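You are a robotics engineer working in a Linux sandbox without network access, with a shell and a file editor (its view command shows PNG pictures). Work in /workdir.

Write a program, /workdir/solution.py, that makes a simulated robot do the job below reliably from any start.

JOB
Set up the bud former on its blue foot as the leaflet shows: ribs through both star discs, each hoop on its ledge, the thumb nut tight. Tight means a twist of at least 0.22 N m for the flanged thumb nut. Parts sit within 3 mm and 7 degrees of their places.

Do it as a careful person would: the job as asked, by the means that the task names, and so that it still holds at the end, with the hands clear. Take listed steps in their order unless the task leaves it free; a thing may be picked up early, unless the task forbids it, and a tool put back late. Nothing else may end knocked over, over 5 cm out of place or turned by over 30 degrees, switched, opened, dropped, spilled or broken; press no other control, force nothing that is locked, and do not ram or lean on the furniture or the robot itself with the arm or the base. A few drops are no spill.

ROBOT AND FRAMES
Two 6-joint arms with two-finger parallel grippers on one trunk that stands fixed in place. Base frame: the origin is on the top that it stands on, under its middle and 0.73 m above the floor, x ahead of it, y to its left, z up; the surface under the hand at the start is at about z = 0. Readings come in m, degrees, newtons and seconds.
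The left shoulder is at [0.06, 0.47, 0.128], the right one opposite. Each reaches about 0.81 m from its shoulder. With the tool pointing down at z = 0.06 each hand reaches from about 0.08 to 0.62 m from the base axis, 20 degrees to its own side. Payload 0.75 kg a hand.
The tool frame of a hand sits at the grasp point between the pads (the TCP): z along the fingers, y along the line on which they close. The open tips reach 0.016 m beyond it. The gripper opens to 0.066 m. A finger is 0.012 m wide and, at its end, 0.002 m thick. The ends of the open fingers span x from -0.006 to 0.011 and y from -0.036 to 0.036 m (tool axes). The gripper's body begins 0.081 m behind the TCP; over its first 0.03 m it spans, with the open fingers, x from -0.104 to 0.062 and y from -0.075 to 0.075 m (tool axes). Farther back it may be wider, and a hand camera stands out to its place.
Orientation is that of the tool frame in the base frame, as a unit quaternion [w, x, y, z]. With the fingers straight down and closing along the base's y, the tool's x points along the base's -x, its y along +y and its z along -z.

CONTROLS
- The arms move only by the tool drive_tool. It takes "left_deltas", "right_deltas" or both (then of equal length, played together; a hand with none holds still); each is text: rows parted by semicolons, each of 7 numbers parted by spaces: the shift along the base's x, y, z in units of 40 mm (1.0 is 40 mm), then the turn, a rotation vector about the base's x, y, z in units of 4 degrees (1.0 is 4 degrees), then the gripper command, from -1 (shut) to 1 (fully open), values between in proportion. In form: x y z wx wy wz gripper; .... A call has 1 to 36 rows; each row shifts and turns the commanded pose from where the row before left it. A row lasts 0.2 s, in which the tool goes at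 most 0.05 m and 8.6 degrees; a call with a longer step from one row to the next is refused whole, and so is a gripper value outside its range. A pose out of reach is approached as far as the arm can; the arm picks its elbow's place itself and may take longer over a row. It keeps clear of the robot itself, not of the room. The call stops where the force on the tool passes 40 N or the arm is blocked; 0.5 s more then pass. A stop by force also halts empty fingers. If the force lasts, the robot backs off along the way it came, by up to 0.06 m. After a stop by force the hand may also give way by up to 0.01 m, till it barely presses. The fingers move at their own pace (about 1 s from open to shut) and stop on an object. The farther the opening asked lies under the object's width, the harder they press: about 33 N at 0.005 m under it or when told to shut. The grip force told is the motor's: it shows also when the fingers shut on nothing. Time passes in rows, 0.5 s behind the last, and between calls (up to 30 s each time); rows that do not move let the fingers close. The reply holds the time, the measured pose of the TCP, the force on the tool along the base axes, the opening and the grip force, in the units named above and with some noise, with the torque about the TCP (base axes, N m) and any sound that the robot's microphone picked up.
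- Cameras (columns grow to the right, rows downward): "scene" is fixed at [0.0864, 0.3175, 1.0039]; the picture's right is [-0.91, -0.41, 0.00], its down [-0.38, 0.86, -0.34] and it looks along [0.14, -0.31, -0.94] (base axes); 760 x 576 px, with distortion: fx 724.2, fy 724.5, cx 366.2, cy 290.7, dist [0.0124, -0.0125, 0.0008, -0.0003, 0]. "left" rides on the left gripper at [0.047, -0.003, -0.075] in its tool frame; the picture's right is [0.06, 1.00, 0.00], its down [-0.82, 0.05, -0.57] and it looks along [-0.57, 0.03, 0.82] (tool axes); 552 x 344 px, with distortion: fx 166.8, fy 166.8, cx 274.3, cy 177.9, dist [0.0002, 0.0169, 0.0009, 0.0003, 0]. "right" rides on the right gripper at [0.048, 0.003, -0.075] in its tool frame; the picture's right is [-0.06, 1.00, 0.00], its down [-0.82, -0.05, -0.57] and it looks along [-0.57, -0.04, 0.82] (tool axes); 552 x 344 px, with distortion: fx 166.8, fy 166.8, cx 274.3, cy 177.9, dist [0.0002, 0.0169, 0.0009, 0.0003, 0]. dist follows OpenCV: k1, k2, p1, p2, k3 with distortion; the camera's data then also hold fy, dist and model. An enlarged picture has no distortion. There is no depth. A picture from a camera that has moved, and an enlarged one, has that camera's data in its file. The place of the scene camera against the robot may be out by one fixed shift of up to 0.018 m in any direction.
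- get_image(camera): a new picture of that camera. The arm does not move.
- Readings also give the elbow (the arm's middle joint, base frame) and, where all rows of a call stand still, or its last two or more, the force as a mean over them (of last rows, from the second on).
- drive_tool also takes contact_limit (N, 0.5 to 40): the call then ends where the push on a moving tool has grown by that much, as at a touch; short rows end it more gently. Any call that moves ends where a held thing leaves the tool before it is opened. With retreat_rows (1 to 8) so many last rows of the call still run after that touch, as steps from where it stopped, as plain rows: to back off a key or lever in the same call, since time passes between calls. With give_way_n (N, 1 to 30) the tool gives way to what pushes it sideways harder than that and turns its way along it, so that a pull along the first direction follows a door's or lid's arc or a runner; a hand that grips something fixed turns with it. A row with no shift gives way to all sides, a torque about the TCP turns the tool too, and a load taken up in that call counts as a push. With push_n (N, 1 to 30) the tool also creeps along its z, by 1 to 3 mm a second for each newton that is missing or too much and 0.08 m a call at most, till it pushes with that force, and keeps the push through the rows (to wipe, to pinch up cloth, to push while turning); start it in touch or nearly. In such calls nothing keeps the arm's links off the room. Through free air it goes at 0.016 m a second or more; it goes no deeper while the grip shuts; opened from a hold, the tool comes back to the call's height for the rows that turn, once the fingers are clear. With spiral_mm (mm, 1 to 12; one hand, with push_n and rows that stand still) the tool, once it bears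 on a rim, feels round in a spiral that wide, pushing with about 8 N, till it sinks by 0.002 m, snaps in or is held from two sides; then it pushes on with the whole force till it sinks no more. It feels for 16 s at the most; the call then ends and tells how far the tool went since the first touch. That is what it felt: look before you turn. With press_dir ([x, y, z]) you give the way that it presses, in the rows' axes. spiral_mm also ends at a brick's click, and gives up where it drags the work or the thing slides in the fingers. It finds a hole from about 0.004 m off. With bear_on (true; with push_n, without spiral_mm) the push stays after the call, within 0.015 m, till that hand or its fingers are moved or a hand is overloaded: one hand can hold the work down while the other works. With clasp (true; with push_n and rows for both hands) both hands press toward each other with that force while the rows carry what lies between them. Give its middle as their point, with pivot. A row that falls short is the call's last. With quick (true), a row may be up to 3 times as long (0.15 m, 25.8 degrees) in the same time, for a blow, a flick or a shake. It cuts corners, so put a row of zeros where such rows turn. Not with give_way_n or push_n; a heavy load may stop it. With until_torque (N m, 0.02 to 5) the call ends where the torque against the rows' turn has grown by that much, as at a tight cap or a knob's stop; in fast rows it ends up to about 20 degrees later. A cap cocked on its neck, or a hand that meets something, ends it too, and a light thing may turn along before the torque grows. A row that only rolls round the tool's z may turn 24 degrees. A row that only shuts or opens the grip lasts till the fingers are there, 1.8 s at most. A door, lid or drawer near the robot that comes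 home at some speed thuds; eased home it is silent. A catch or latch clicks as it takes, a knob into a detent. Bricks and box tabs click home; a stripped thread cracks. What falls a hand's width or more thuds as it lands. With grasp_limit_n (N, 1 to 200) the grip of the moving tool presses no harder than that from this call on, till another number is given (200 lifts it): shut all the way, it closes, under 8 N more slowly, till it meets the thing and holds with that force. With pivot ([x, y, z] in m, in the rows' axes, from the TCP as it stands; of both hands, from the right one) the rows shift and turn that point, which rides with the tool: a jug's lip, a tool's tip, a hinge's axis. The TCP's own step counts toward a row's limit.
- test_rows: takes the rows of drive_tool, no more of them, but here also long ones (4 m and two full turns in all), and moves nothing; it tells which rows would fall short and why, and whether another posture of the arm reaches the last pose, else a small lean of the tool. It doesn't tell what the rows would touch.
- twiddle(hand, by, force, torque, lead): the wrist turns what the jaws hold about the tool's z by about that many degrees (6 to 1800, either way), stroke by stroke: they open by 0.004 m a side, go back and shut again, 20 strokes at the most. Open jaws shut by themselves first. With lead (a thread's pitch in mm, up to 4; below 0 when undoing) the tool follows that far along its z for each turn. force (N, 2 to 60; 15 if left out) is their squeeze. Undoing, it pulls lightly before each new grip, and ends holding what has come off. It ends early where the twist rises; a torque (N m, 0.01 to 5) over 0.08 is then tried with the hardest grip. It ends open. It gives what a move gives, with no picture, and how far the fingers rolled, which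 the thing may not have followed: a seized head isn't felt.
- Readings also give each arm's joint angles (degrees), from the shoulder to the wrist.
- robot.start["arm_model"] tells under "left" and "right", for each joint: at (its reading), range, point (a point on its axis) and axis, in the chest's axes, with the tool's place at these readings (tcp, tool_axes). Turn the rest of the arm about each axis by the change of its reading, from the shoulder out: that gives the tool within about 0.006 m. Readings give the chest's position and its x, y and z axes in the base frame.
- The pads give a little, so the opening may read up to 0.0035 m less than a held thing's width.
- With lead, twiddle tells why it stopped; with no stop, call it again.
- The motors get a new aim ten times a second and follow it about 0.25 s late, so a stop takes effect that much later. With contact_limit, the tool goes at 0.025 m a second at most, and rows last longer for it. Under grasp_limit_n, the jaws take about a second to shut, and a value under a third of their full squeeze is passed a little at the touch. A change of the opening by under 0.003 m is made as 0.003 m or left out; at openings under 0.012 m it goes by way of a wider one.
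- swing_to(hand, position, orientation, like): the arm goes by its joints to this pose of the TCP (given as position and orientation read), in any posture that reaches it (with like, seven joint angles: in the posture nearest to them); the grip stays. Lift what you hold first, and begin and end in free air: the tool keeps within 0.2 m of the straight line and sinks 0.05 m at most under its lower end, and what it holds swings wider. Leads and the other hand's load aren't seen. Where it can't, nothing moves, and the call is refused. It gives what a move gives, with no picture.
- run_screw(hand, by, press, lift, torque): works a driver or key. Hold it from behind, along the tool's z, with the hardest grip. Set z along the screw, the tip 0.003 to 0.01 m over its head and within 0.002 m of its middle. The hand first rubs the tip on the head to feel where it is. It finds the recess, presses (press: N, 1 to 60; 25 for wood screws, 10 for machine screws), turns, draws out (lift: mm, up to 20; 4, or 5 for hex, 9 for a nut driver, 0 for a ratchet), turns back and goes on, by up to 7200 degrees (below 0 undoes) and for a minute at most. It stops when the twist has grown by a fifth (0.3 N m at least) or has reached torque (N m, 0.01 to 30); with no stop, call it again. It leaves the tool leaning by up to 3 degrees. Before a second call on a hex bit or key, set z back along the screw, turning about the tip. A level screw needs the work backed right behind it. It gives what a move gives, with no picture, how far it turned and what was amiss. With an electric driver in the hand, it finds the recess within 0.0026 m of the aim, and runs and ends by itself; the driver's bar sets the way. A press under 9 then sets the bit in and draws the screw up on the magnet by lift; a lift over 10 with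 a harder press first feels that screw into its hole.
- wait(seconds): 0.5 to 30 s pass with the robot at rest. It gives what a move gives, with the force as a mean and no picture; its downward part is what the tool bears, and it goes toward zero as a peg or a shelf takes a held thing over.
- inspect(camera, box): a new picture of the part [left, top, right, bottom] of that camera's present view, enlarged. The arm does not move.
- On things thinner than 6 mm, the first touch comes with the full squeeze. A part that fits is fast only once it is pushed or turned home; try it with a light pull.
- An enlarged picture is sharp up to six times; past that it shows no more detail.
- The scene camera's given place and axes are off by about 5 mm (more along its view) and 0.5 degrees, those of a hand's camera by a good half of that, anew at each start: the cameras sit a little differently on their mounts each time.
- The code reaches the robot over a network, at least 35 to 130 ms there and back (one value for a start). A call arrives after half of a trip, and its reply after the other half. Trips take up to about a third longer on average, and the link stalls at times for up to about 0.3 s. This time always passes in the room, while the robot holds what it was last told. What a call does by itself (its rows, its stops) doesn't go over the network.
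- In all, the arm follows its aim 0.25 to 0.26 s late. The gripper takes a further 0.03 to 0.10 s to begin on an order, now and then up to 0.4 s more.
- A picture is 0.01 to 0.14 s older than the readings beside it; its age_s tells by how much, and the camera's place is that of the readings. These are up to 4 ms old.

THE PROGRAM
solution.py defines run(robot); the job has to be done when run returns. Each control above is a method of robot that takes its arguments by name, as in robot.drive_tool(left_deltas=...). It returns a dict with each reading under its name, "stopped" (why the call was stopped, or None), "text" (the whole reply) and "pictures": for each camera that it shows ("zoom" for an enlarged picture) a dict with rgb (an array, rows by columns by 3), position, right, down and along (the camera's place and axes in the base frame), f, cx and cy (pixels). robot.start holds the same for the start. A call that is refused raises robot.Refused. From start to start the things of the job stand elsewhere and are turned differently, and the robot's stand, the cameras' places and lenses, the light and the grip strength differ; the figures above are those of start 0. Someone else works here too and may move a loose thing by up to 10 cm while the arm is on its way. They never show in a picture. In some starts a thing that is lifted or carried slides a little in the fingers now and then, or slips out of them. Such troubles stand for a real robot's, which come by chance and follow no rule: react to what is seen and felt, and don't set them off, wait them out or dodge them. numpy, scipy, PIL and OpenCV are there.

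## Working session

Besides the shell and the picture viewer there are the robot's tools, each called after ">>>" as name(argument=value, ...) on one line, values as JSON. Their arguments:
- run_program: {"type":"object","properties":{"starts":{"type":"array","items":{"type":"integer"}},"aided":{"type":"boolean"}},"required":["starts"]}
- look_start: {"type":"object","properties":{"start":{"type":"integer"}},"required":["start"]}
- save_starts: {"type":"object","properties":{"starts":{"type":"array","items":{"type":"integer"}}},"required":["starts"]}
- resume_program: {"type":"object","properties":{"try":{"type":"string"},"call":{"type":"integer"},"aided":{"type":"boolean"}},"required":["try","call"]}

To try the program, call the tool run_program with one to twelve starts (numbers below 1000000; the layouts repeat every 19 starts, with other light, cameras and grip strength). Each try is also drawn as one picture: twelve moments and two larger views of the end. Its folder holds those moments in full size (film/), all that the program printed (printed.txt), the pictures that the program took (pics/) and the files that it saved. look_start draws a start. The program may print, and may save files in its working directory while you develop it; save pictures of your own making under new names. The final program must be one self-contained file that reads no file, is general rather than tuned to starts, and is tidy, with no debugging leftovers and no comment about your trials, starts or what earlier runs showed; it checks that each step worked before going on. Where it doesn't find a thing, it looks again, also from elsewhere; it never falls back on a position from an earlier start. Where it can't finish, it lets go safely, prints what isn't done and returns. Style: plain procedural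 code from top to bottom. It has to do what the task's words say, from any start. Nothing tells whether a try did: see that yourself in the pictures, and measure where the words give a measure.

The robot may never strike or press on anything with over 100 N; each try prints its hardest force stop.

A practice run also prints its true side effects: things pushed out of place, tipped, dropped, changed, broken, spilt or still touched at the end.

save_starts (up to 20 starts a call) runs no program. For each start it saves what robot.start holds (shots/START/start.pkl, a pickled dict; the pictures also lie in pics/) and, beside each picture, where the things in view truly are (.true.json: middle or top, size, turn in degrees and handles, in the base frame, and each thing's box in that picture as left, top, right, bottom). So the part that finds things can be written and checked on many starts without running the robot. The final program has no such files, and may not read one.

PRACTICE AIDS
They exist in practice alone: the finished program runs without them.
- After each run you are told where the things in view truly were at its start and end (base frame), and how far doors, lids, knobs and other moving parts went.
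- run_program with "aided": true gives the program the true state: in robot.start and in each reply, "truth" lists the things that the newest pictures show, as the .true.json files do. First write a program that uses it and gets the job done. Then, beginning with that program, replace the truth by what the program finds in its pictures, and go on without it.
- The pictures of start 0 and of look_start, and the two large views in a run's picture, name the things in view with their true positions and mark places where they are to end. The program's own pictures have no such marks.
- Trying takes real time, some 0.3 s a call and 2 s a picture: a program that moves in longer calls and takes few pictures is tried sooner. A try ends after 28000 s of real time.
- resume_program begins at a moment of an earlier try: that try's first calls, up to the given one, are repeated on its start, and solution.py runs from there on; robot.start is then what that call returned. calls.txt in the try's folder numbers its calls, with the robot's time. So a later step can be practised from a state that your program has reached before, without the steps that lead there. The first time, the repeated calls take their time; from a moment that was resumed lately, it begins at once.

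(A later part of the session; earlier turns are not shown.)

>>> run_program(starts=[157,158,160,163,166,167,169,171])

```text
start 157: the program ran to its end; ended at 2349 s after 938 calls; force stops 0; side effects: none; picture: runs/033_start157/film.png
truly, at the start (base frame, m): plywood rib middle [0.176, 0.1, 0.082], turned -86.0 degrees; plywood rib middle [0.212, 0.103, 0.082], turned -86.0 degrees; plywood rib middle [0.248, 0.106, 0.082], turned -86.0 degrees; plywood rib middle [0.284, 0.109, 0.082], turned -86.0 degrees; plywood rib middle [0.32, 0.111, 0.082], turned -86.0 degrees; plywood rib middle [0.356, 0.114, 0.082], turned -86.0 degrees; plywood rib middle [0.391, 0.117, 0.082], turned -86.0 degrees; plywood rib middle [0.427, 0.119, 0.082], turned -86.0 degrees; short sleeve middle [0.099, 0.091, 0.018], turned -170.0 degrees; wide star disc middle [0.24, 0.285, 0.028], turned -177.0 degrees; long sleeve middle [0.477, 0.062, 0.026], turned -96.0 degrees; narrow star disc middle [0.445, 0.297, 0.028], turned -177.0 degrees; large former hoop middle [0.267, -0.219, 0.03], turned -175.0 degrees; middle former hoop middle [0.424, -0.204, 0.03], turned -175.0 degrees; small former hoop middle [0.267, -0.219, 0.03], turned -175.0 degrees; flanged thumb nut middle [0.118, 0.269, 0.01], turned -60.0 degrees
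truly, at the end (base frame, m): plywood rib middle [0.274, -0.03, 0.086], turned -180.0 degrees; plywood rib middle [0.288, 0.003, 0.086], turned 135.0 degrees; plywood rib middle [0.283, -0.067, 0.086], turned -135.0 degrees; plywood rib middle [0.32, 0.016, 0.086], turned 90.0 degrees; plywood rib middle [0.32, -0.076, 0.086], turned -90.0 degrees; plywood rib middle [0.353, 0.003, 0.086], turned 45.0 degrees; plywood rib middle [0.353, -0.062, 0.086], turned -45.0 degrees; plywood rib middle [0.366, -0.03, 0.086], turned 0.0 degrees; wide star disc middle [0.32, -0.03, 0.056], turned -180.0 degrees; long sleeve middle [0.32, -0.03, 0.086], turned -162.0 degrees; narrow star disc middle [0.32, -0.03, 0.116], turned 90.0 degrees; large former hoop middle [0.22, -0.12, 0.037], turned 104.0 degrees; middle former hoop middle [0.424, -0.204, 0.03], turned -175.0 degrees; small former hoop middle [0.268, -0.221, 0.03], turned -174.0 degrees; flanged thumb nut middle [0.118, 0.269, 0.01], turned -60.0 degrees; peg board middle [0.346, 0.291, 0.017], turned -87.0 degrees
Mishap: forced drop
Mishap: no hand can take the wide disc
Mishap: the rib 2 is not in its place
Mishap: forced drop
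Mishap: the large hoop is nowhere to be seen
Mishap: the large hoop is nowhere to be seen
Mishap: the large hoop is nowhere to be seen
Mishap: the large hoop is nowhere to be seen
Mishap: the large hoop is not where it was
    find_foot(hand)
    ~~~~~~~~~^^^^^^
  File "solution.py", line 1158, in find_foot
    log("refoot", share, gap(F, T))
    ~~~^^^^^^^^^^^^^^^^^^^^^^^^^^^^
  File "solution.py", line 2114, in log
    raise RuntimeError("limit")
RuntimeError: limit

start 158: the program ran to its end; ended at 1521 s after 681 calls; force stops 0; side effects: none; picture: runs/033_start158/film.png
truly, at the start (base frame, m): plywood rib middle [0.202, 0.087, 0.082], turned -84.0 degrees; plywood rib middle [0.238, 0.091, 0.082], turned -84.0 degrees; plywood rib middle [0.274, 0.095, 0.082], turned -84.0 degrees; plywood rib middle [0.309, 0.099, 0.082], turned -84.0 degrees; plywood rib middle [0.345, 0.103, 0.082], turned -84.0 degrees; plywood rib middle [0.381, 0.107, 0.082], turned -84.0 degrees; plywood rib middle [0.417, 0.111, 0.082], turned -84.0 degrees; plywood rib middle [0.453, 0.115, 0.082], turned -84.0 degrees; short sleeve middle [0.177, -0.003, 0.018], turned -134.0 degrees; wide star disc middle [0.214, 0.322, 0.028], turned 159.0 degrees; long sleeve middle [0.487, 0.263, 0.026], turned -93.0 degrees; narrow star disc middle [0.406, 0.25, 0.028], turned 159.0 degrees; large former hoop middle [0.195, -0.216, 0.03], turned 177.0 degrees; middle former hoop middle [0.353, -0.223, 0.03], turned 177.0 degrees; small former hoop middle [0.195, -0.216, 0.03], turned 177.0 degrees; flanged thumb nut middle [0.054, 0.094, 0.01], turned 171.0 degrees
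truly, at the end (base frame, m): plywood rib middle [0.274, -0.03, 0.086], turned 179.0 degrees; plywood rib middle [0.288, 0.002, 0.086], turned 135.0 degrees; plywood rib middle [0.287, -0.063, 0.086], turned -134.0 degrees; plywood rib middle [0.32, -0.076, 0.086], turned -90.0 degrees; plywood rib middle [0.32, 0.016, 0.086], turned 89.0 degrees; plywood rib middle [0.352, 0.002, 0.086], turned 46.0 degrees; plywood rib middle [0.352, -0.063, 0.086], turned -45.0 degrees; plywood rib middle [0.366, -0.03, 0.086], turned 1.0 degrees; short sleeve middle [0.32, -0.03, 0.034], turned 105.0 degrees; wide star disc middle [0.32, -0.03, 0.056], turned 90.0 degrees; long sleeve middle [0.32, -0.03, 0.086], turned -76.0 degrees; narrow star disc middle [0.32, -0.03, 0.116], turned 89.0 degrees; large former hoop middle [0.32, -0.03, 0.074], turned -103.0 degrees; middle former hoop middle [0.32, -0.03, 0.108], turned -111.0 degrees; small former hoop middle [0.32, -0.03, 0.138], turned 109.0 degrees; flanged thumb nut middle [0.32, -0.03, 0.173], turned -113.0 degrees
Mishap: forced drop
Mishap: forced drop
The bud former is set up and its nut is tight.

start 160: the program ran to its end; ended at 1762 s after 716 calls; force stops 0; side effects: none; picture: runs/033_start160/film.png
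truly, at the start (base frame, m): plywood rib middle [0.159, 0.105, 0.082], turned -90.0 degrees; plywood rib middle [0.195, 0.105, 0.082], turned -90.0 degrees; plywood rib middle [0.231, 0.106, 0.082], turned -90.0 degrees; plywood rib middle [0.267, 0.106, 0.082], turned -90.0 degrees; plywood rib middle [0.303, 0.106, 0.082], turned -90.0 degrees; plywood rib middle [0.339, 0.106, 0.082], turned -90.0 degrees; plywood rib middle [0.375, 0.106, 0.082], turned -90.0 degrees; plywood rib middle [0.411, 0.106, 0.082], turned -90.0 degrees; short sleeve middle [0.149, 0.255, 0.018], turned 105.0 degrees; wide star disc middle [0.238, 0.252, 0.028], turned 177.0 degrees; long sleeve middle [0.321, 0.324, 0.026], turned 136.0 degrees; narrow star disc middle [0.443, 0.243, 0.028], turned 177.0 degrees; large former hoop middle [0.239, -0.212, 0.03], turned 171.0 degrees; middle former hoop middle [0.395, -0.236, 0.03], turned 171.0 degrees; small former hoop middle [0.239, -0.212, 0.03], turned 171.0 degrees; flanged thumb nut middle [0.101, -0.003, 0.01], turned -76.0 degrees
truly, at the end (base frame, m): plywood rib middle [0.274, -0.03, 0.086], turned -180.0 degrees; plywood rib middle [0.288, 0.002, 0.086], turned 135.0 degrees; plywood rib middle [0.288, -0.062, 0.086], turned -134.0 degrees; plywood rib middle [0.32, -0.075, 0.086], turned -90.0 degrees; plywood rib middle [0.32, 0.016, 0.086], turned 89.0 degrees; plywood rib middle [0.352, 0.002, 0.086], turned 45.0 degrees; plywood rib middle [0.353, -0.062, 0.086], turned -44.0 degrees; plywood rib middle [0.366, -0.03, 0.086], turned 1.0 degrees; wide star disc middle [0.32, -0.03, 0.056], turned 0.0 degrees; long sleeve middle [0.32, -0.03, 0.086], turned -13.0 degrees; narrow star disc middle [0.32, -0.03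, 0.116], turned 180.0 degrees; large former hoop middle [0.32, -0.03, 0.074], turned -5.0 degrees; middle former hoop middle [0.332, -0.025, 0.117], turned -66.0 degrees; small former hoop middle [0.24, -0.164, 0.02], turned 179.0 degrees; flanged thumb nut middle [0.101, -0.003, 0.01], turned -76.0 degrees; former foot middle [0.32, -0.03, 0.086], turned -90.0 degrees
Mishap: forced drop
Mishap: the rib 1 is not where it was
Mishap: forced drop
Mishap: the small hoop is not in its place
Mishap: no hand can take the small hoop
Mishap: no hand can take the small hoop
Mishap: no hand can take the small hoop
Mishap: no hand can take the small hoop
Mishap: no hand can take the small hoop
    find_foot(hand)
    ~~~~~~~~~^^^^^^
  File "solution.py", line 1158, in find_foot
    log("refoot", share, gap(F, T))
    ~~~^^^^^^^^^^^^^^^^^^^^^^^^^^^^
  File "solution.py", line 2114, in log
    raise RuntimeError("limit")
RuntimeError: limit

start 163: the program ran to its end; ended at 1118 s after 405 calls; force stops 0; side effects: none; picture: runs/033_start163/film.png
truly, at the start (base frame, m): plywood rib middle [0.184, 0.122, 0.082], turned -98.0 degrees; plywood rib middle [0.22, 0.117, 0.082], turned -98.0 degrees; plywood rib middle [0.256, 0.112, 0.082], turned -98.0 degrees; plywood rib middle [0.291, 0.108, 0.082], turned -98.0 degrees; plywood rib middle [0.327, 0.103, 0.082], turned -98.0 degrees; plywood rib middle [0.363, 0.098, 0.082], turned -98.0 degrees; plywood rib middle [0.398, 0.093, 0.082], turned -98.0 degrees; plywood rib middle [0.434, 0.089, 0.082], turned -98.0 degrees; short sleeve middle [0.304, 0.337, 0.018], turned 99.0 degrees; wide star disc middle [0.181, 0.258, 0.028], turned -179.0 degrees; long sleeve middle [0.487, 0.255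, 0.026], turned 175.0 degrees; narrow star disc middle [0.386, 0.263, 0.028], turned -179.0 degrees; large former hoop middle [0.282, -0.203, 0.03], turned -178.0 degrees; middle former hoop middle [0.44, -0.198, 0.03], turned -178.0 degrees; small former hoop middle [0.282, -0.203, 0.03], turned -178.0 degrees; flanged thumb nut middle [0.099, -0.036, 0.01], turned 5.0 degrees
truly, at the end (base frame, m): plywood rib middle [0.184, 0.122, 0.082], turned -98.0 degrees; plywood rib middle [0.22, 0.117, 0.082], turned -98.0 degrees; plywood rib middle [0.256, 0.112, 0.082], turned -98.0 degrees; plywood rib middle [0.291, 0.108, 0.082], turned -98.0 degrees; plywood rib middle [0.327, 0.103, 0.082], turned -98.0 degrees; plywood rib middle [0.363, 0.098, 0.082], turned -98.0 degrees; plywood rib middle [0.399, 0.1, 0.084], turned -98.0 degrees; plywood rib middle [0.434, 0.089, 0.082], turned -96.0 degrees; short sleeve middle [0.32, -0.03, 0.034], turned -129.0 degrees; wide star disc middle [0.32, -0.03, 0.056], turned 0.0 degrees; long sleeve middle [0.465, 0.018, 0.012], turned -97.0 degrees; narrow star disc middle [0.386, 0.263, 0.028], turned -179.0 degrees; large former hoop middle [0.282, -0.203, 0.03], turned -178.0 degrees; middle former hoop middle [0.44, -0.198, 0.03], turned -178.0 degrees; small former hoop middle [0.282, -0.203, 0.03], turned -178.0 degrees; flanged thumb nut middle [0.099, -0.036, 0.01], turned 5.0 degrees
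Mishap: forced drop
Mishap: no hand can take the long sleeve
Mishap: no hand can take the long sleeve
Mishap: no hand can take the long sleeve
Mishap: no hand can take the long sleeve
Mishap: the long sleeve is not where it was
Mishap: the long sleeve is not where it was
Mishap: no hand can take the long sleeve
Mishap: no hand can take the long sleeve
Not done: long sleeve, narrow disc, rib, rib, rib, rib, rib, rib, rib, rib, large hoop, middle hoop, small hoop, nut

start 166: the program ran to its end; ended at 1765 s after 713 calls; force stops 1, the hardest at 40 N; side effects: none; picture: runs/033_start166/film.png
truly, at the start (base frame, m): plywood rib middle [0.173, 0.102, 0.082], turned -83.0 degrees; plywood rib middle [0.209, 0.107, 0.082], turned -83.0 degrees; plywood rib middle [0.245, 0.111, 0.082], turned -83.0 degrees; plywood rib middle [0.28, 0.115, 0.082], turned -83.0 degrees; plywood rib middle [0.316, 0.119, 0.082], turned -83.0 degrees; plywood rib middle [0.352, 0.123, 0.082], turned -83.0 degrees; plywood rib middle [0.388, 0.128, 0.082], turned -83.0 degrees; plywood rib middle [0.423, 0.132, 0.082], turned -83.0 degrees; short sleeve middle [0.155, 0.315, 0.018], turned -21.0 degrees; wide star disc middle [0.209, 0.244, 0.028], turned -180.0 degrees; long sleeve middle [0.288, 0.323, 0.026], turned 62.0 degrees; narrow star disc middle [0.414, 0.245, 0.028], turned -180.0 degrees; large former hoop middle [0.264, -0.232, 0.03], turned -179.0 degrees; middle former hoop middle [0.422, -0.229, 0.03], turned -179.0 degrees; small former hoop middle [0.264, -0.232, 0.03], turned -179.0 degrees; flanged thumb nut middle [0.176, -0.052, 0.01], turned 175.0 degrees
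truly, at the end (base frame, m): plywood rib middle [0.129, 0.073, 0.008], turned -172.0 degrees; plywood rib middle [0.223, 0.025, 0.082], turned -59.0 degrees; plywood rib middle [0.262, 0.047, 0.083], turned -59.0 degrees; plywood rib middle [0.187, 0.159, 0.009], turned -144.0 degrees; plywood rib middle [0.272, 0.181, 0.015], turned 29.0 degrees; plywood rib middle [0.346, 0.099, 0.082], turned -59.0 degrees; plywood rib middle [0.315, 0.182, 0.022], turned -155.0 degrees; plywood rib middle [0.574, 0.496, 0.019], turned -137.0 degrees; short sleeve middle [0.32, -0.03, 0.034], turned -68.0 degrees; wide star disc middle [0.32, -0.03, 0.056], turned 4.0 degrees; long sleeve middle [0.321, -0.031, 0.086], turned -103.0 degrees; narrow star disc middle [0.32, -0.03, 0.116], turned -177.0 degrees; large former hoop middle [0.264, -0.232, 0.03], turned -179.0 degrees; middle former hoop middle [0.422, -0.229, 0.03], turned -179.0 degrees; small former hoop middle [0.264, -0.232, 0.03], turned -179.0 degrees; flanged thumb nut middle [0.176, -0.052, 0.01], turned 175.0 degrees
Mishap: the foot is not where it was
Mishap: the camera does not make out the rib 8 in the fingers
Mishap: the left hand was stopped: stopped in row 8 (left hand): the held thing left the tool; the commanded pose is now the measured one
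Mishap: the rib 6 is not where it was
Mishap: the rib 5 is not where it was
Mishap: the left hand was stopped: stopped in row 12 (left hand): the force on the tool passed its limit at 40 N (the readings are from after the stop); the commanded pose is now the measured one
Mishap: the fingers missed the rib 1
Mishap: the fingers missed the rib 1
Mishap: the left arm does not reach that far
Not done: rib, rib, rib, rib, rib, rib, rib, rib, large hoop, middle hoop, small hoop, nut

start 167: the program ran to its end; ended at 1194 s after 553 calls; force stops 0; side effects: none; picture: runs/033_start167/film.png
truly, at the start (base frame, m): plywood rib middle [0.213, 0.134, 0.082], turned -93.0 degrees; plywood rib middle [0.249, 0.133, 0.082], turned -93.0 degrees; plywood rib middle [0.285, 0.131, 0.082], turned -93.0 degrees; plywood rib middle [0.321, 0.129, 0.082], turned -93.0 degrees; plywood rib middle [0.356, 0.127, 0.082], turned -93.0 degrees; plywood rib middle [0.392, 0.125, 0.082], turned -93.0 degrees; plywood rib middle [0.428, 0.123, 0.082], turned -93.0 degrees; plywood rib middle [0.464, 0.121, 0.082], turned -93.0 degrees; short sleeve middle [0.451, -0.023, 0.018], turned 83.0 degrees; wide star disc middle [0.256, 0.253, 0.028], turned 179.0 degrees; long sleeve middle [0.285, 0.33, 0.026], turned 133.0 degrees; narrow star disc middle [0.461, 0.249, 0.028], turned 179.0 degrees; large former hoop middle [0.21, -0.207, 0.03], turned 170.0 degrees; middle former hoop middle [0.365, -0.235, 0.03], turned 170.0 degrees; small former hoop middle [0.21, -0.207, 0.03], turned 170.0 degrees; flanged thumb nut middle [0.112, 0.126, 0.01], turned 176.0 degrees
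truly, at the end (base frame, m): plywood rib middle [0.288, 0.003, 0.086], turned 134.0 degrees; plywood rib middle [0.183, 0.104, 0.019], turned -45.0 degrees; plywood rib middle [0.287, -0.062, 0.086], turned -134.0 degrees; plywood rib middle [0.32, -0.076, 0.086], turned -90.0 degrees; plywood rib middle [0.32, 0.016, 0.086], turned 91.0 degrees; plywood rib middle [0.353, 0.003, 0.086], turned 46.0 degrees; plywood rib middle [0.353, -0.063, 0.086], turned -45.0 degrees; plywood rib middle [0.366, -0.03, 0.086], turned 0.0 degrees; short sleeve middle [0.32, -0.03, 0.034], turned -15.0 degrees; wide star disc middle [0.32, -0.03, 0.056], turned 0.0 degrees; long sleeve middle [0.32, -0.03, 0.086], turned -99.0 degrees; narrow star disc middle [0.32, -0.03, 0.116], turned 179.0 degrees; large former hoop middle [0.21, -0.207, 0.03], turned 170.0 degrees; middle former hoop middle [0.365, -0.235, 0.03], turned 170.0 degrees; small former hoop middle [0.21, -0.207, 0.03], turned 170.0 degrees; flanged thumb nut middle [0.112, 0.126, 0.01], turned 176.0 degrees
Mishap: forced drop
Mishap: no hand can take the rib 2
Mishap: no hand can take the rib 2
Mishap: no hand can take the rib 2
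Mishap: no hand can take the rib 2
Mishap: no hand can take the rib 2
Mishap: no hand can take the rib 2
Mishap: no hand can take the rib 2
Mishap: no hand can take the rib 2
    find_foot(hand)
    ~~~~~~~~~^^^^^^
  File "solution.py", line 1158, in find_foot
    log("refoot", share, gap(F, T))
    ~~~^^^^^^^^^^^^^^^^^^^^^^^^^^^^
  File "solution.py", line 2114, in log
    raise RuntimeError("limit")
RuntimeError: limit

start 169: the program ran to its end; ended at 2035 s after 824 calls; force stops 0; side effects: none; picture: runs/033_start169/film.png
truly, at the start (base frame, m): plywood rib middle [0.196, 0.129, 0.082], turned -88.0 degrees; plywood rib middle [0.232, 0.13, 0.082], turned -88.0 degrees; plywood rib middle [0.268, 0.131, 0.082], turned -88.0 degrees; plywood rib middle [0.304, 0.132, 0.082], turned -88.0 degrees; plywood rib middle [0.34, 0.133, 0.082], turned -88.0 degrees; plywood rib middle [0.376, 0.134, 0.082], turned -88.0 degrees; plywood rib middle [0.412, 0.135, 0.082], turned -88.0 degrees; plywood rib middle [0.448, 0.136, 0.082], turned -88.0 degrees; short sleeve middle [0.19, 0.337, 0.018], turned -27.0 degrees; wide star disc middle [0.274, 0.271, 0.028], turned 177.0 degrees; long sleeve middle [0.469, -0.029, 0.026], turned -52.0 degrees; narrow star disc middle [0.478, 0.26, 0.028], turned 177.0 degrees; large former hoop middle [0.278, -0.228, 0.03], turned -180.0 degrees; middle former hoop middle [0.436, -0.227, 0.03], turned -180.0 degrees; small former hoop middle [0.278, -0.228, 0.03], turned -180.0 degrees; flanged thumb nut middle [0.45, 0.046, 0.01], turned 175.0 degrees
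truly, at the end (base frame, m): plywood rib middle [0.32, 0.016, 0.086], turned 89.0 degrees; plywood rib middle [0.288, 0.002, 0.086], turned 136.0 degrees; plywood rib middle [0.169, 0.1, 0.011], turned -140.0 degrees; plywood rib middle [0.32, -0.076, 0.086], turned -91.0 degrees; plywood rib middle [0.36, 0.051, 0.011], turned 82.0 degrees; plywood rib middle [0.353, -0.063, 0.086], turned -46.0 degrees; plywood rib middle [0.353, 0.002, 0.086], turned 44.0 degrees; plywood rib middle [0.366, -0.03, 0.086], turned -1.0 degrees; short sleeve middle [0.32, -0.03, 0.034], turned 128.0 degrees; wide star disc middle [0.32, -0.03, 0.056], turned 0.0 degrees; long sleeve middle [0.32, -0.031, 0.086], turned -14.0 degrees; narrow star disc middle [0.32, -0.03, 0.116], turned 1.0 degrees; large former hoop middle [0.278, -0.228, 0.03], turned -180.0 degrees; middle former hoop middle [0.436, -0.227, 0.03], turned -180.0 degrees; small former hoop middle [0.278, -0.228, 0.03], turned -180.0 degrees; flanged thumb nut middle [0.449, 0.047, 0.01], turned 175.0 degrees
Mishap: forced drop
Mishap: the rib 7 is not where it was
Mishap: the rib is nowhere to be seen
Mishap: the rib 1 is not where it was
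Mishap: the rib 7 is not where it was
Mishap: the rib 7 is not where it was
Mishap: the rib 4 is not where it was
Mishap: the rib 2 is not where it was
Mishap: the rib 1 is not where it was
    find_foot(hand)
    ~~~~~~~~~^^^^^^
  File "solution.py", line 1158, in find_foot
    log("refoot", share, gap(F, T))
    ~~~^^^^^^^^^^^^^^^^^^^^^^^^^^^^
  File "solution.py", line 2114, in log
    raise RuntimeError("limit")
RuntimeError: limit

start 171: the program ran to its end; ended at 1442 s after 583 calls; force stops 0; side effects: none; picture: runs/033_start171/film.png
truly, at the start (base frame, m): plywood rib middle [0.228, 0.115, 0.082], turned -93.0 degrees; plywood rib middle [0.264, 0.113, 0.082], turned -93.0 degrees; plywood rib middle [0.3, 0.112, 0.082], turned -93.0 degrees; plywood rib middle [0.336, 0.11, 0.082], turned -93.0 degrees; plywood rib middle [0.372, 0.108, 0.082], turned -93.0 degrees; plywood rib middle [0.408, 0.107, 0.082], turned -93.0 degrees; plywood rib middle [0.444, 0.105, 0.082], turned -93.0 degrees; plywood rib middle [0.48, 0.103, 0.082], turned -93.0 degrees; short sleeve middle [0.127, 0.013, 0.018], turned 45.0 degrees; wide star disc middle [0.259, 0.253, 0.028], turned -162.0 degrees; long sleeve middle [0.144, 0.294, 0.026], turned -108.0 degrees; narrow star disc middle [0.454, 0.316, 0.028], turned -162.0 degrees; large former hoop middle [0.192, -0.232, 0.03], turned 176.0 degrees; middle former hoop middle [0.35, -0.244, 0.03], turned 176.0 degrees; small former hoop middle [0.192, -0.232, 0.03], turned 176.0 degrees; flanged thumb nut middle [0.458, 0.016, 0.01], turned 96.0 degrees
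truly, at the end (base frame, m): plywood rib middle [0.274, -0.03, 0.086], turned 180.0 degrees; plywood rib middle [0.288, -0.063, 0.086], turned -135.0 degrees; plywood rib middle [0.288, 0.002, 0.086], turned 135.0 degrees; plywood rib middle [0.32, -0.076, 0.086], turned -90.0 degrees; plywood rib middle [0.32, 0.016, 0.086], turned 90.0 degrees; plywood rib middle [0.352, 0.002, 0.086], turned 45.0 degrees; plywood rib middle [0.353, -0.063, 0.086], turned -45.0 degrees; plywood rib middle [0.366, -0.03, 0.086], turned 0.0 degrees; wide star disc middle [0.32, -0.03, 0.056], turned 0.0 degrees; long sleeve middle [0.32, -0.03, 0.086], turned 151.0 degrees; narrow star disc middle [0.32, -0.03, 0.116], turned 90.0 degrees; large former hoop middle [0.32, -0.03, 0.074], turned -102.0 degrees; middle former hoop middle [0.332, -0.025, 0.118], turned -38.0 degrees; small former hoop middle [0.192, -0.232, 0.03], turned 176.0 degrees; flanged thumb nut middle [0.458, 0.016, 0.01], turned 96.0 degrees; pink petal middle [0.31, -0.495, 0.057], turned 0.0 degrees
Mishap: the middle hoop is not in its place
Mishap: no hand can take the middle hoop
Mishap: no hand can take the middle hoop
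Mishap: no hand can take the middle hoop
Mishap: no hand can take the middle hoop
Mishap: no hand can take the middle hoop
Mishap: no hand can take the middle hoop
Mishap: no hand can take the middle hoop
Mishap: no hand can take the middle hoop
Not done: middle hoop, small hoop, nut
```

```bash
cd /workdir; cat lg.sh; grep -n "PLAN\|PLACE\|PRINT\|TROUBLE\|FORCED\|DRAG\|HANDOVER\|BIG" runs/033_start166/log.txt | cut -c1-170
```

```text
#!/bin/bash
# lg.sh run start [from [to]] : compact log
grep -v -E " pic |^  |Traceback|CHECKPOINT| cal | cand " runs/$(printf %03d $1)_start$2/log.txt | awk -v a=${3:-0} -v b=${4:-99999} '$1>=a && $1<=b {$1=int($1); $2=""; print}' | sed -E 's/(\.[0-9])[0-9]([] ])/\1\2/g; s/(\.[0-9])[0-9]([] ])/\1\2/g; s/\[ /[/g; s/ \]/]/g; s/ +/ /g' | cut -c1-170
133: 156.2  250 PLAN short sleeve 2.9 ('left', 24, 60, array([-5.68,  0.  , 31.17]))
143: 204.4  286 PLACE short sleeve left drop 8 -0.08
168: 247.6  342 PLAN wide disc 3.22 ('left', np.float64(54.39370088025665), 30, array([ -0.  , -43.39,  10.16]))
180: 276.4  369 PLACE wide disc left drop 0 -90.45
203: 317.3  421 PLAN long sleeve 0.9 ('left', 24, 30, array([-1.83,  0.  , 49.18]))
213: 345.4  453 PLACE long sleeve left drop 0 -90.55
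235: 382.8  508 PLAN narrow disc 0.84 ('left', np.float64(58.04930054324241), 20, array([  7.34, -17.73,  12.63]))
251: 422.1  547 PLACE narrow disc left drop 0 -179.58
270: 448.6  592 PLAN rib 8 5.42 ('left', 6, 40, array([ 24.77,   0.  , 133.74]))
284: 471.9  618 PLACE rib 8 left drop 0 0.71
288: 488.6  654 TROUBLE the foot is not where it was
289: 488.6  654 PRINT Mishap: the foot is not where it was
295: 496.7  678 PLACE rib 8 left drop 0 -0.03
309: 512.4  718 TROUBLE the camera does not make out the rib 8 in the fingers
310: 512.4  718 PRINT Mishap: the camera does not make out the rib 8 in the fingers
312: 526.3  751 PRINT Mishap: the left hand was stopped: stopped in row 8 (left hand): the held thing left the tool; the commanded pose is now the measured one
337: 558.5  789 PLAN rib 8 inf None
338: 558.5  791 PLAN rib 6 5.66 ('left', 6, 30, array([ 26.17,   0.  , 134.18]))
344: 582.2  811 PRINT Mishap: the rib 6 is not where it was
357: 607.5  842 PLAN rib 8 inf None
358: 607.5  844 PLAN rib 5 5.69 ('left', 6, 30, array([ 26.17,   0.  , 134.18]))
364: 624.1  861 PRINT Mishap: the rib 5 is not where it was
411: 786.9 1055 PLAN rib 1 24.18 ('left', 51.5, 105, array([ 45.75, -13.55,  42.78]))
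417: 813.6 1082 PRINT Mishap: the left hand was stopped: stopped in row 12 (left hand): the force on the tool passed its limit at 40 N (the readings are from after the st
471: 992.1 1299 PLAN rib 8 inf None
472: 992.1 1301 PLAN rib 1 22.71 ('left', 51.5, 90, array([45.75, 14.7 , 46.5 ]))
486:1043.8 1360 BIG MISS [ 0.24 -2.8  -1.76  0.22 -0.45 -0.04] clock: 1043.8 | left_position: [0.2086, 0.1353, 0.0481] | left_orientation: [0.008, 0.444, 0.895, -0.041] |
488:1049.8 1367 BIG MISS [ 0.29 -2.92 -1.52  0.29 -0.66  0.08] clock: 1049.8 | left_position: [0.2088, 0.1361, 0.0478] | left_orientation: [0.009, 0.445, 0.895, -0.041] |
490:1055.7 1374 BIG MISS [ 0.19 -2.85 -1.75  0.46 -0.28 -0.13] clock: 1055.7 | left_position: [0.2086, 0.136, 0.0483] | left_orientation: [0.008, 0.445, 0.895, -0.039] | 
492:1061.6 1382 BIG MISS [ 0.12 -2.77 -1.82  0.3  -0.11 -0.32] clock: 1061.6 | left_position: [0.2077, 0.1358, 0.0481] | left_orientation: [0.006, 0.443, 0.895, -0.039] |
494:1067.5 1391 BIG MISS [ 0.21 -2.81 -1.76  0.29 -0.12 -0.11] clock: 1067.5 | left_position: [0.2081, 0.1363, 0.0481] | left_orientation: [0.006, 0.444, 0.895, -0.039] |
496:1073.3 1399 BIG MISS [ 0.22 -2.76 -1.88  0.26 -0.21  0.02] clock: 1073.3 | left_position: [0.2085, 0.1354, 0.0483] | left_orientation: [0.007, 0.445, 0.895, -0.04] | 
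499:1081.8 1409 PRINT Mishap: the fingers missed the rib 1
565:1265.6 1630 PLAN rib 1 24.35 ('left', 51.5, 90, array([45.75, 14.7 , 46.5 ]))
576:1316.9 1686 BIG MISS [ 0.14 -3.89 -1.24  0.58 -0.59 -0.39] clock: 1316.9 | left_position: [0.2089, 0.1344, 0.052] | left_orientation: [-0.006, 0.438, 0.899, -0.02] | 
578:1323.2 1696 BIG MISS [ 0.3  -3.46 -1.76  0.17 -0.6   0.16] clock: 1323.2 | left_position: [0.21, 0.1318, 0.0516] | left_orientation: [-0.007, 0.439, 0.898, -0.023] | 
580:1329.5 1705 BIG MISS [ 0.33 -3.26 -1.98  0.17 -0.58  0.08] clock: 1329.5 | left_position: [0.2106, 0.1309, 0.0513] | left_orientation: [-0.007, 0.438, 0.898, -0.023] 
582:1335.9 1713 BIG MISS [ 0.18 -3.29 -2.04  0.31 -0.28 -0.3 ] clock: 1335.9 | left_position: [0.2098, 0.1313, 0.0517] | left_orientation: [-0.008, 0.437, 0.899, -0.021] 
584:1342.1 1722 BIG MISS [ 0.23 -3.24 -2.11  0.2  -0.33 -0.1 ] clock: 1342.1 | left_position: [0.21, 0.1308, 0.0517] | left_orientation: [-0.008, 0.438, 0.899, -0.022] | 
586:1348.6 1732 BIG MISS [ 0.16 -3.29 -2.09  0.31 -0.23 -0.23] clock: 1348.6 | left_position: [0.2097, 0.1311, 0.0519] | left_orientation: [-0.008, 0.438, 0.899, -0.021] 
589:1356.9 1743 PRINT Mishap: the fingers missed the rib 1
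655:1543.4 1962 PLAN rib 1 inf None
656:1543.4 1964 PLAN rib 8 26.97 ('right', 51.5, 90, array([45.75, 14.7 , 51.5 ]))
670:1576.2 2000 HANDOVER rib 8 right [314.42 -47.5  254.28]
682:1621.6 2057 PLACE rib 8 left drop 0 0.03
750:1731.5 2287 TROUBLE the left arm does not reach that far
751:1731.5 2287 PRINT Mishap: the left arm does not reach that far
753:1765.1 2327 PRINT Not done: rib, rib, rib, rib, rib, rib, rib, rib, large hoop, middle hoop, small hoop, nut
```

View /workdir/runs/033_start166/film.png

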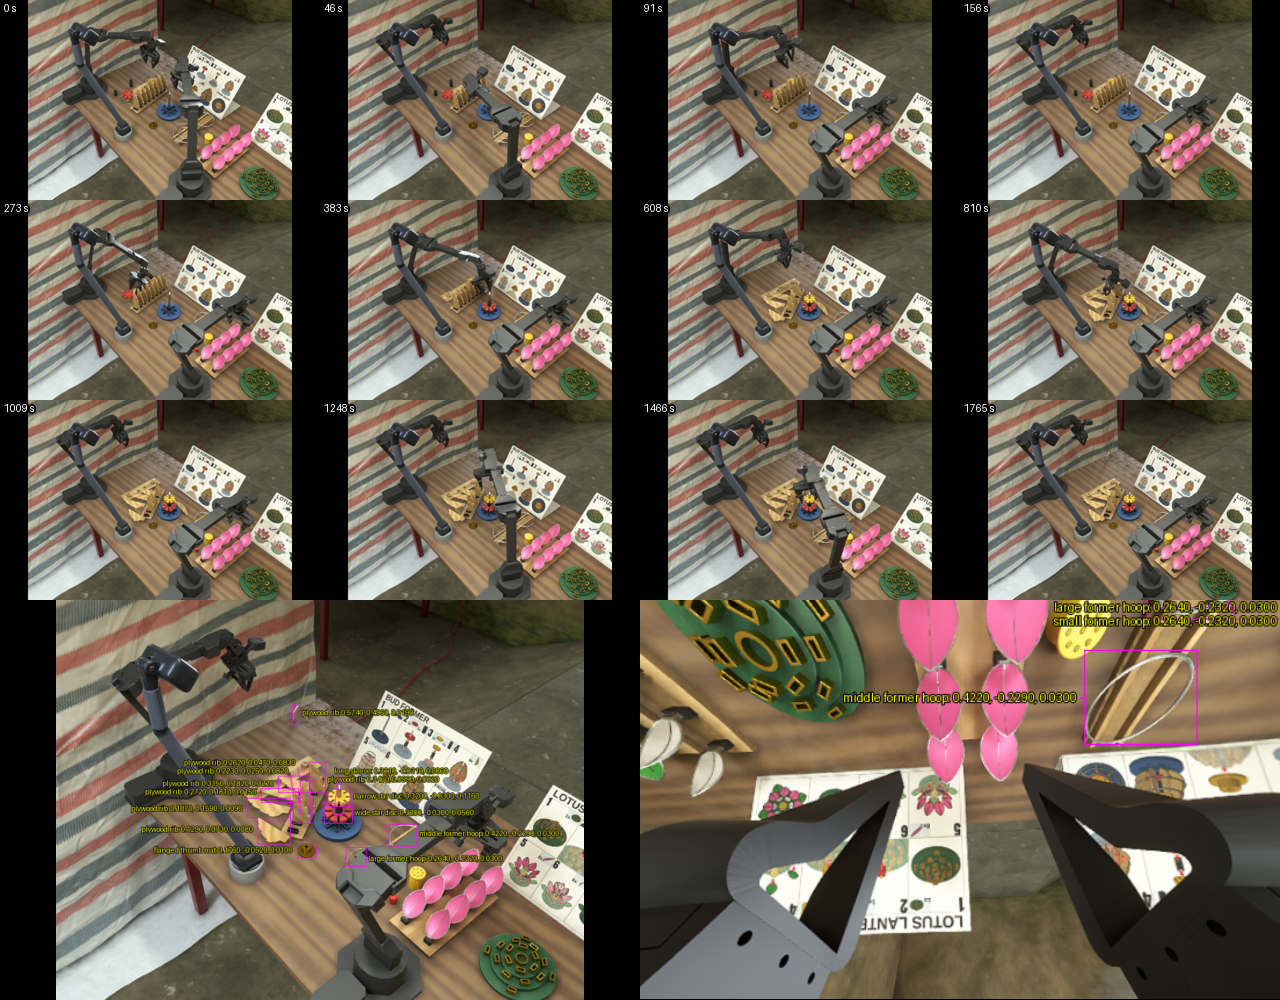

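```bash
cd /workdir && sed -n 268,335p runs/033_start166/log.txt | cut -c1-170
```

```text
 448.6  591 SET narrow disc 0.98 [-0.41  0.34  0.95  0.15  0.04 -0.59]
 448.6  591 CHECKPOINT ['rib'] 194
 448.6  592 PLAN rib 8 5.42 ('left', 6, 40, array([ 24.77,   0.  , 133.74]))
 457.5  601 pic 59 sight 1.0 rib 8
 457.5  601 pic 60 sight 1.0 rib 8
 457.5  601 racked 1.0 1.0 [ 0.09 -0.23 -0.37  0.02  0.09 -0.34]
 457.5  602 pic 61 sight 0.97 rib 8
 457.5  602 see rib 8 0.97 [-1.01 -0.52  0.58  0.11  0.67 -0.12]
 461.4  604 land [-0.32 -0.74  0.92] [-0.31 -0.    0.04]
 461.4  605 pic 62 sight 0.97 rib 8
 461.4  605 see rib 8 0.97 [ 0.18 -0.39 -0.16  0.32  0.06 -0.5 ]
 464.2  608 land [ 2.07  0.01 -0.46] [0.2  0.11 0.12]
 468.0  611 land [0.66 0.22 1.62] [ 0.02  0.03 -0.12]
 469.1  612 shut 5.2 25.9 [-0.06  0.5   1.67 -0.02 -0.03  0.12] 128.89
 471.9  618 pic 63 sight 0.95 rib 8
 471.9  618 hold 0 0.96 [-0.08 -0.1  -0.16 -0.26  0.77  0.14] 5.2
 471.9  618 PLACE rib 8 left drop 0 0.71
 482.0  640 observer -158.38
 488.6  654 foot 0.0 [0.   0.   0.06 0.06 0.08 0.  ]
 488.6  654 pic 64 foot 0.0 foot
 488.6  654 TROUBLE the foot is not where it was
 488.6  654 PRINT Mishap: the foot is not where it was
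 488.6  656 pic 65 mishap 
 496.7  675 refoot 0.84 [ 0.34  0.31 -1.07  0.15  0.01 -1.31]
 496.7  675 pic 66 refoot 0.84 foot
 496.7  678 refoot2 [ 0.09 -0.34  0.46  0.01 -0.06 -0.74]
 496.7  678 pic 67 refoot2 0.84 foot
 496.7  678 PLACE rib 8 left drop 0 -0.03
 505.8  698 observer -158.01
 512.4  712 foot 0.64 [ 1.52 -2.59  0.19  0.1   0.14 -0.27]
 512.4  712 pic 68 foot 0.64 foot
 512.4  714 foot 0.47 [-1.16  2.48  4.16 -0.26 -0.08 -0.09]
 512.4  714 pic 69 foot 0.47 foot
 512.4  715 pic 70 sight 0.29 rib 8
 512.4  715 hold 0 0.29 [ 0.3  -0.24  0.65 -0.08 -0.02 -0.06] 4.8
 512.4  715 pic 71 sight 0.3 rib 8
 512.4  715 hold 6 0.29 [ 0.3  -0.24  0.65 -0.08 -0.02 -0.06] 4.8
 512.4  717 foot 0.5 [-1.26  2.22  4.31 -0.23 -0.02 -0.02]
 512.4  717 pic 72 foot 0.5 foot
 512.4  718 pic 73 sight 0.27 rib 8
 512.4  718 hold 39 0.3 [ 0.28 -0.29  0.64  0.39  0.19 -0.45] 4.8
 512.4  718 TROUBLE the camera does not make out the rib 8 in the fingers
 512.4  718 PRINT Mishap: the camera does not make out the rib 8 in the fingers
 512.4  720 pic 74 mishap 
 526.3  751 PRINT Mishap: the left hand was stopped: stopped in row 8 (left hand): the held thing left the tool; the commanded pose is now the measured one
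 526.3  753 pic 75 mishap 
 537.4  764 refoot 0.81 [-1.61  3.63 -1.33  0.16 -0.01  0.43]
 537.4  764 pic 76 refoot 0.81 foot
 537.4  765 refoot2 [-1.75  3.08 -0.13 -0.    0.07  0.52]
 537.4  765 pic 77 refoot2 0.81 foot
 537.4  766 foot 0.64 [ 0.17 -0.26  0.03  0.25 -0.09 -0.17]
 537.4  766 pic 78 foot 0.64 foot
 537.4  766 pic 79 sight 0.25 rib 8
 537.4  767 SET rib 8 0.26 [-2.18 -0.07 -0.42  0.84  0.95 -1.65]
 537.4  767 foot 0.64 [-0.07 -0.   -0.17 -0.05  0.04 -0.06]
 537.4  767 pic 80 foot 0.64 foot
 537.4  768 pic 81 sight 0.25 rib 8
 537.4  768 SET rib 8 0.28 [-2.9   0.27 15.91  0.63  1.67 -1.15]
 551.5  778 pic 82 survey 
 555.1  782 pic 83 survey 
 558.5  786 pic 84 survey 
 558.5  787 cand rib 8 [363.55  12.8   26.34] 94.72 0.63
 558.5  787 cand rib 8 [360.28  12.71   2.99] 90.08 0.56
 558.5  787 cand rib 8 [534.46 130.39   3.06] 89.86 0.4
 558.5  787 cand rib 8 [534.5  141.5    3.07] 89.87 0.39
 558.5  787 cand rib 8 [367.52 -93.84   3.05] 90.04 0.38
 558.5  787 cand rib 8 [534.53 130.19   2.07] 89.14 0.36
 558.5  787 cand rib 8 [534.57 141.61   1.99] 89.51 0.36
```

```bash
cd /workdir && cat sv.py; python3 sv.py 33 166 3 0.8 63 64n 65n 68 70 74n 75n 76n 82n
```

```text
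from dev import *
# sv.py run start cols scale idx...   (overlay of known things; idx with 'n' suffix: none)
n,s,cols,sc=int(sys.argv[1]),sys.argv[2],int(sys.argv[3]),float(sys.argv[4]); V=views(n,s); ims=[]
for a in sys.argv[5:]:
    d=V[int(a.rstrip('n'))]; v=restore(d)
    if 'name' in d['info'] and 'T' in d['info']:
        nm=d['info']['name']; bs=[(body_of(nm),d['info']['T'])]; oth=bodies([nm])
    else: bs=bodies(); oth=[]
    ims.append(overlay(v,[] if a.endswith('n') else bs,oth+v['fingers'],sc=sc*552/v['rgb'].shape[1],text=a+' '+d['tag']))
show(ims,cols)
```

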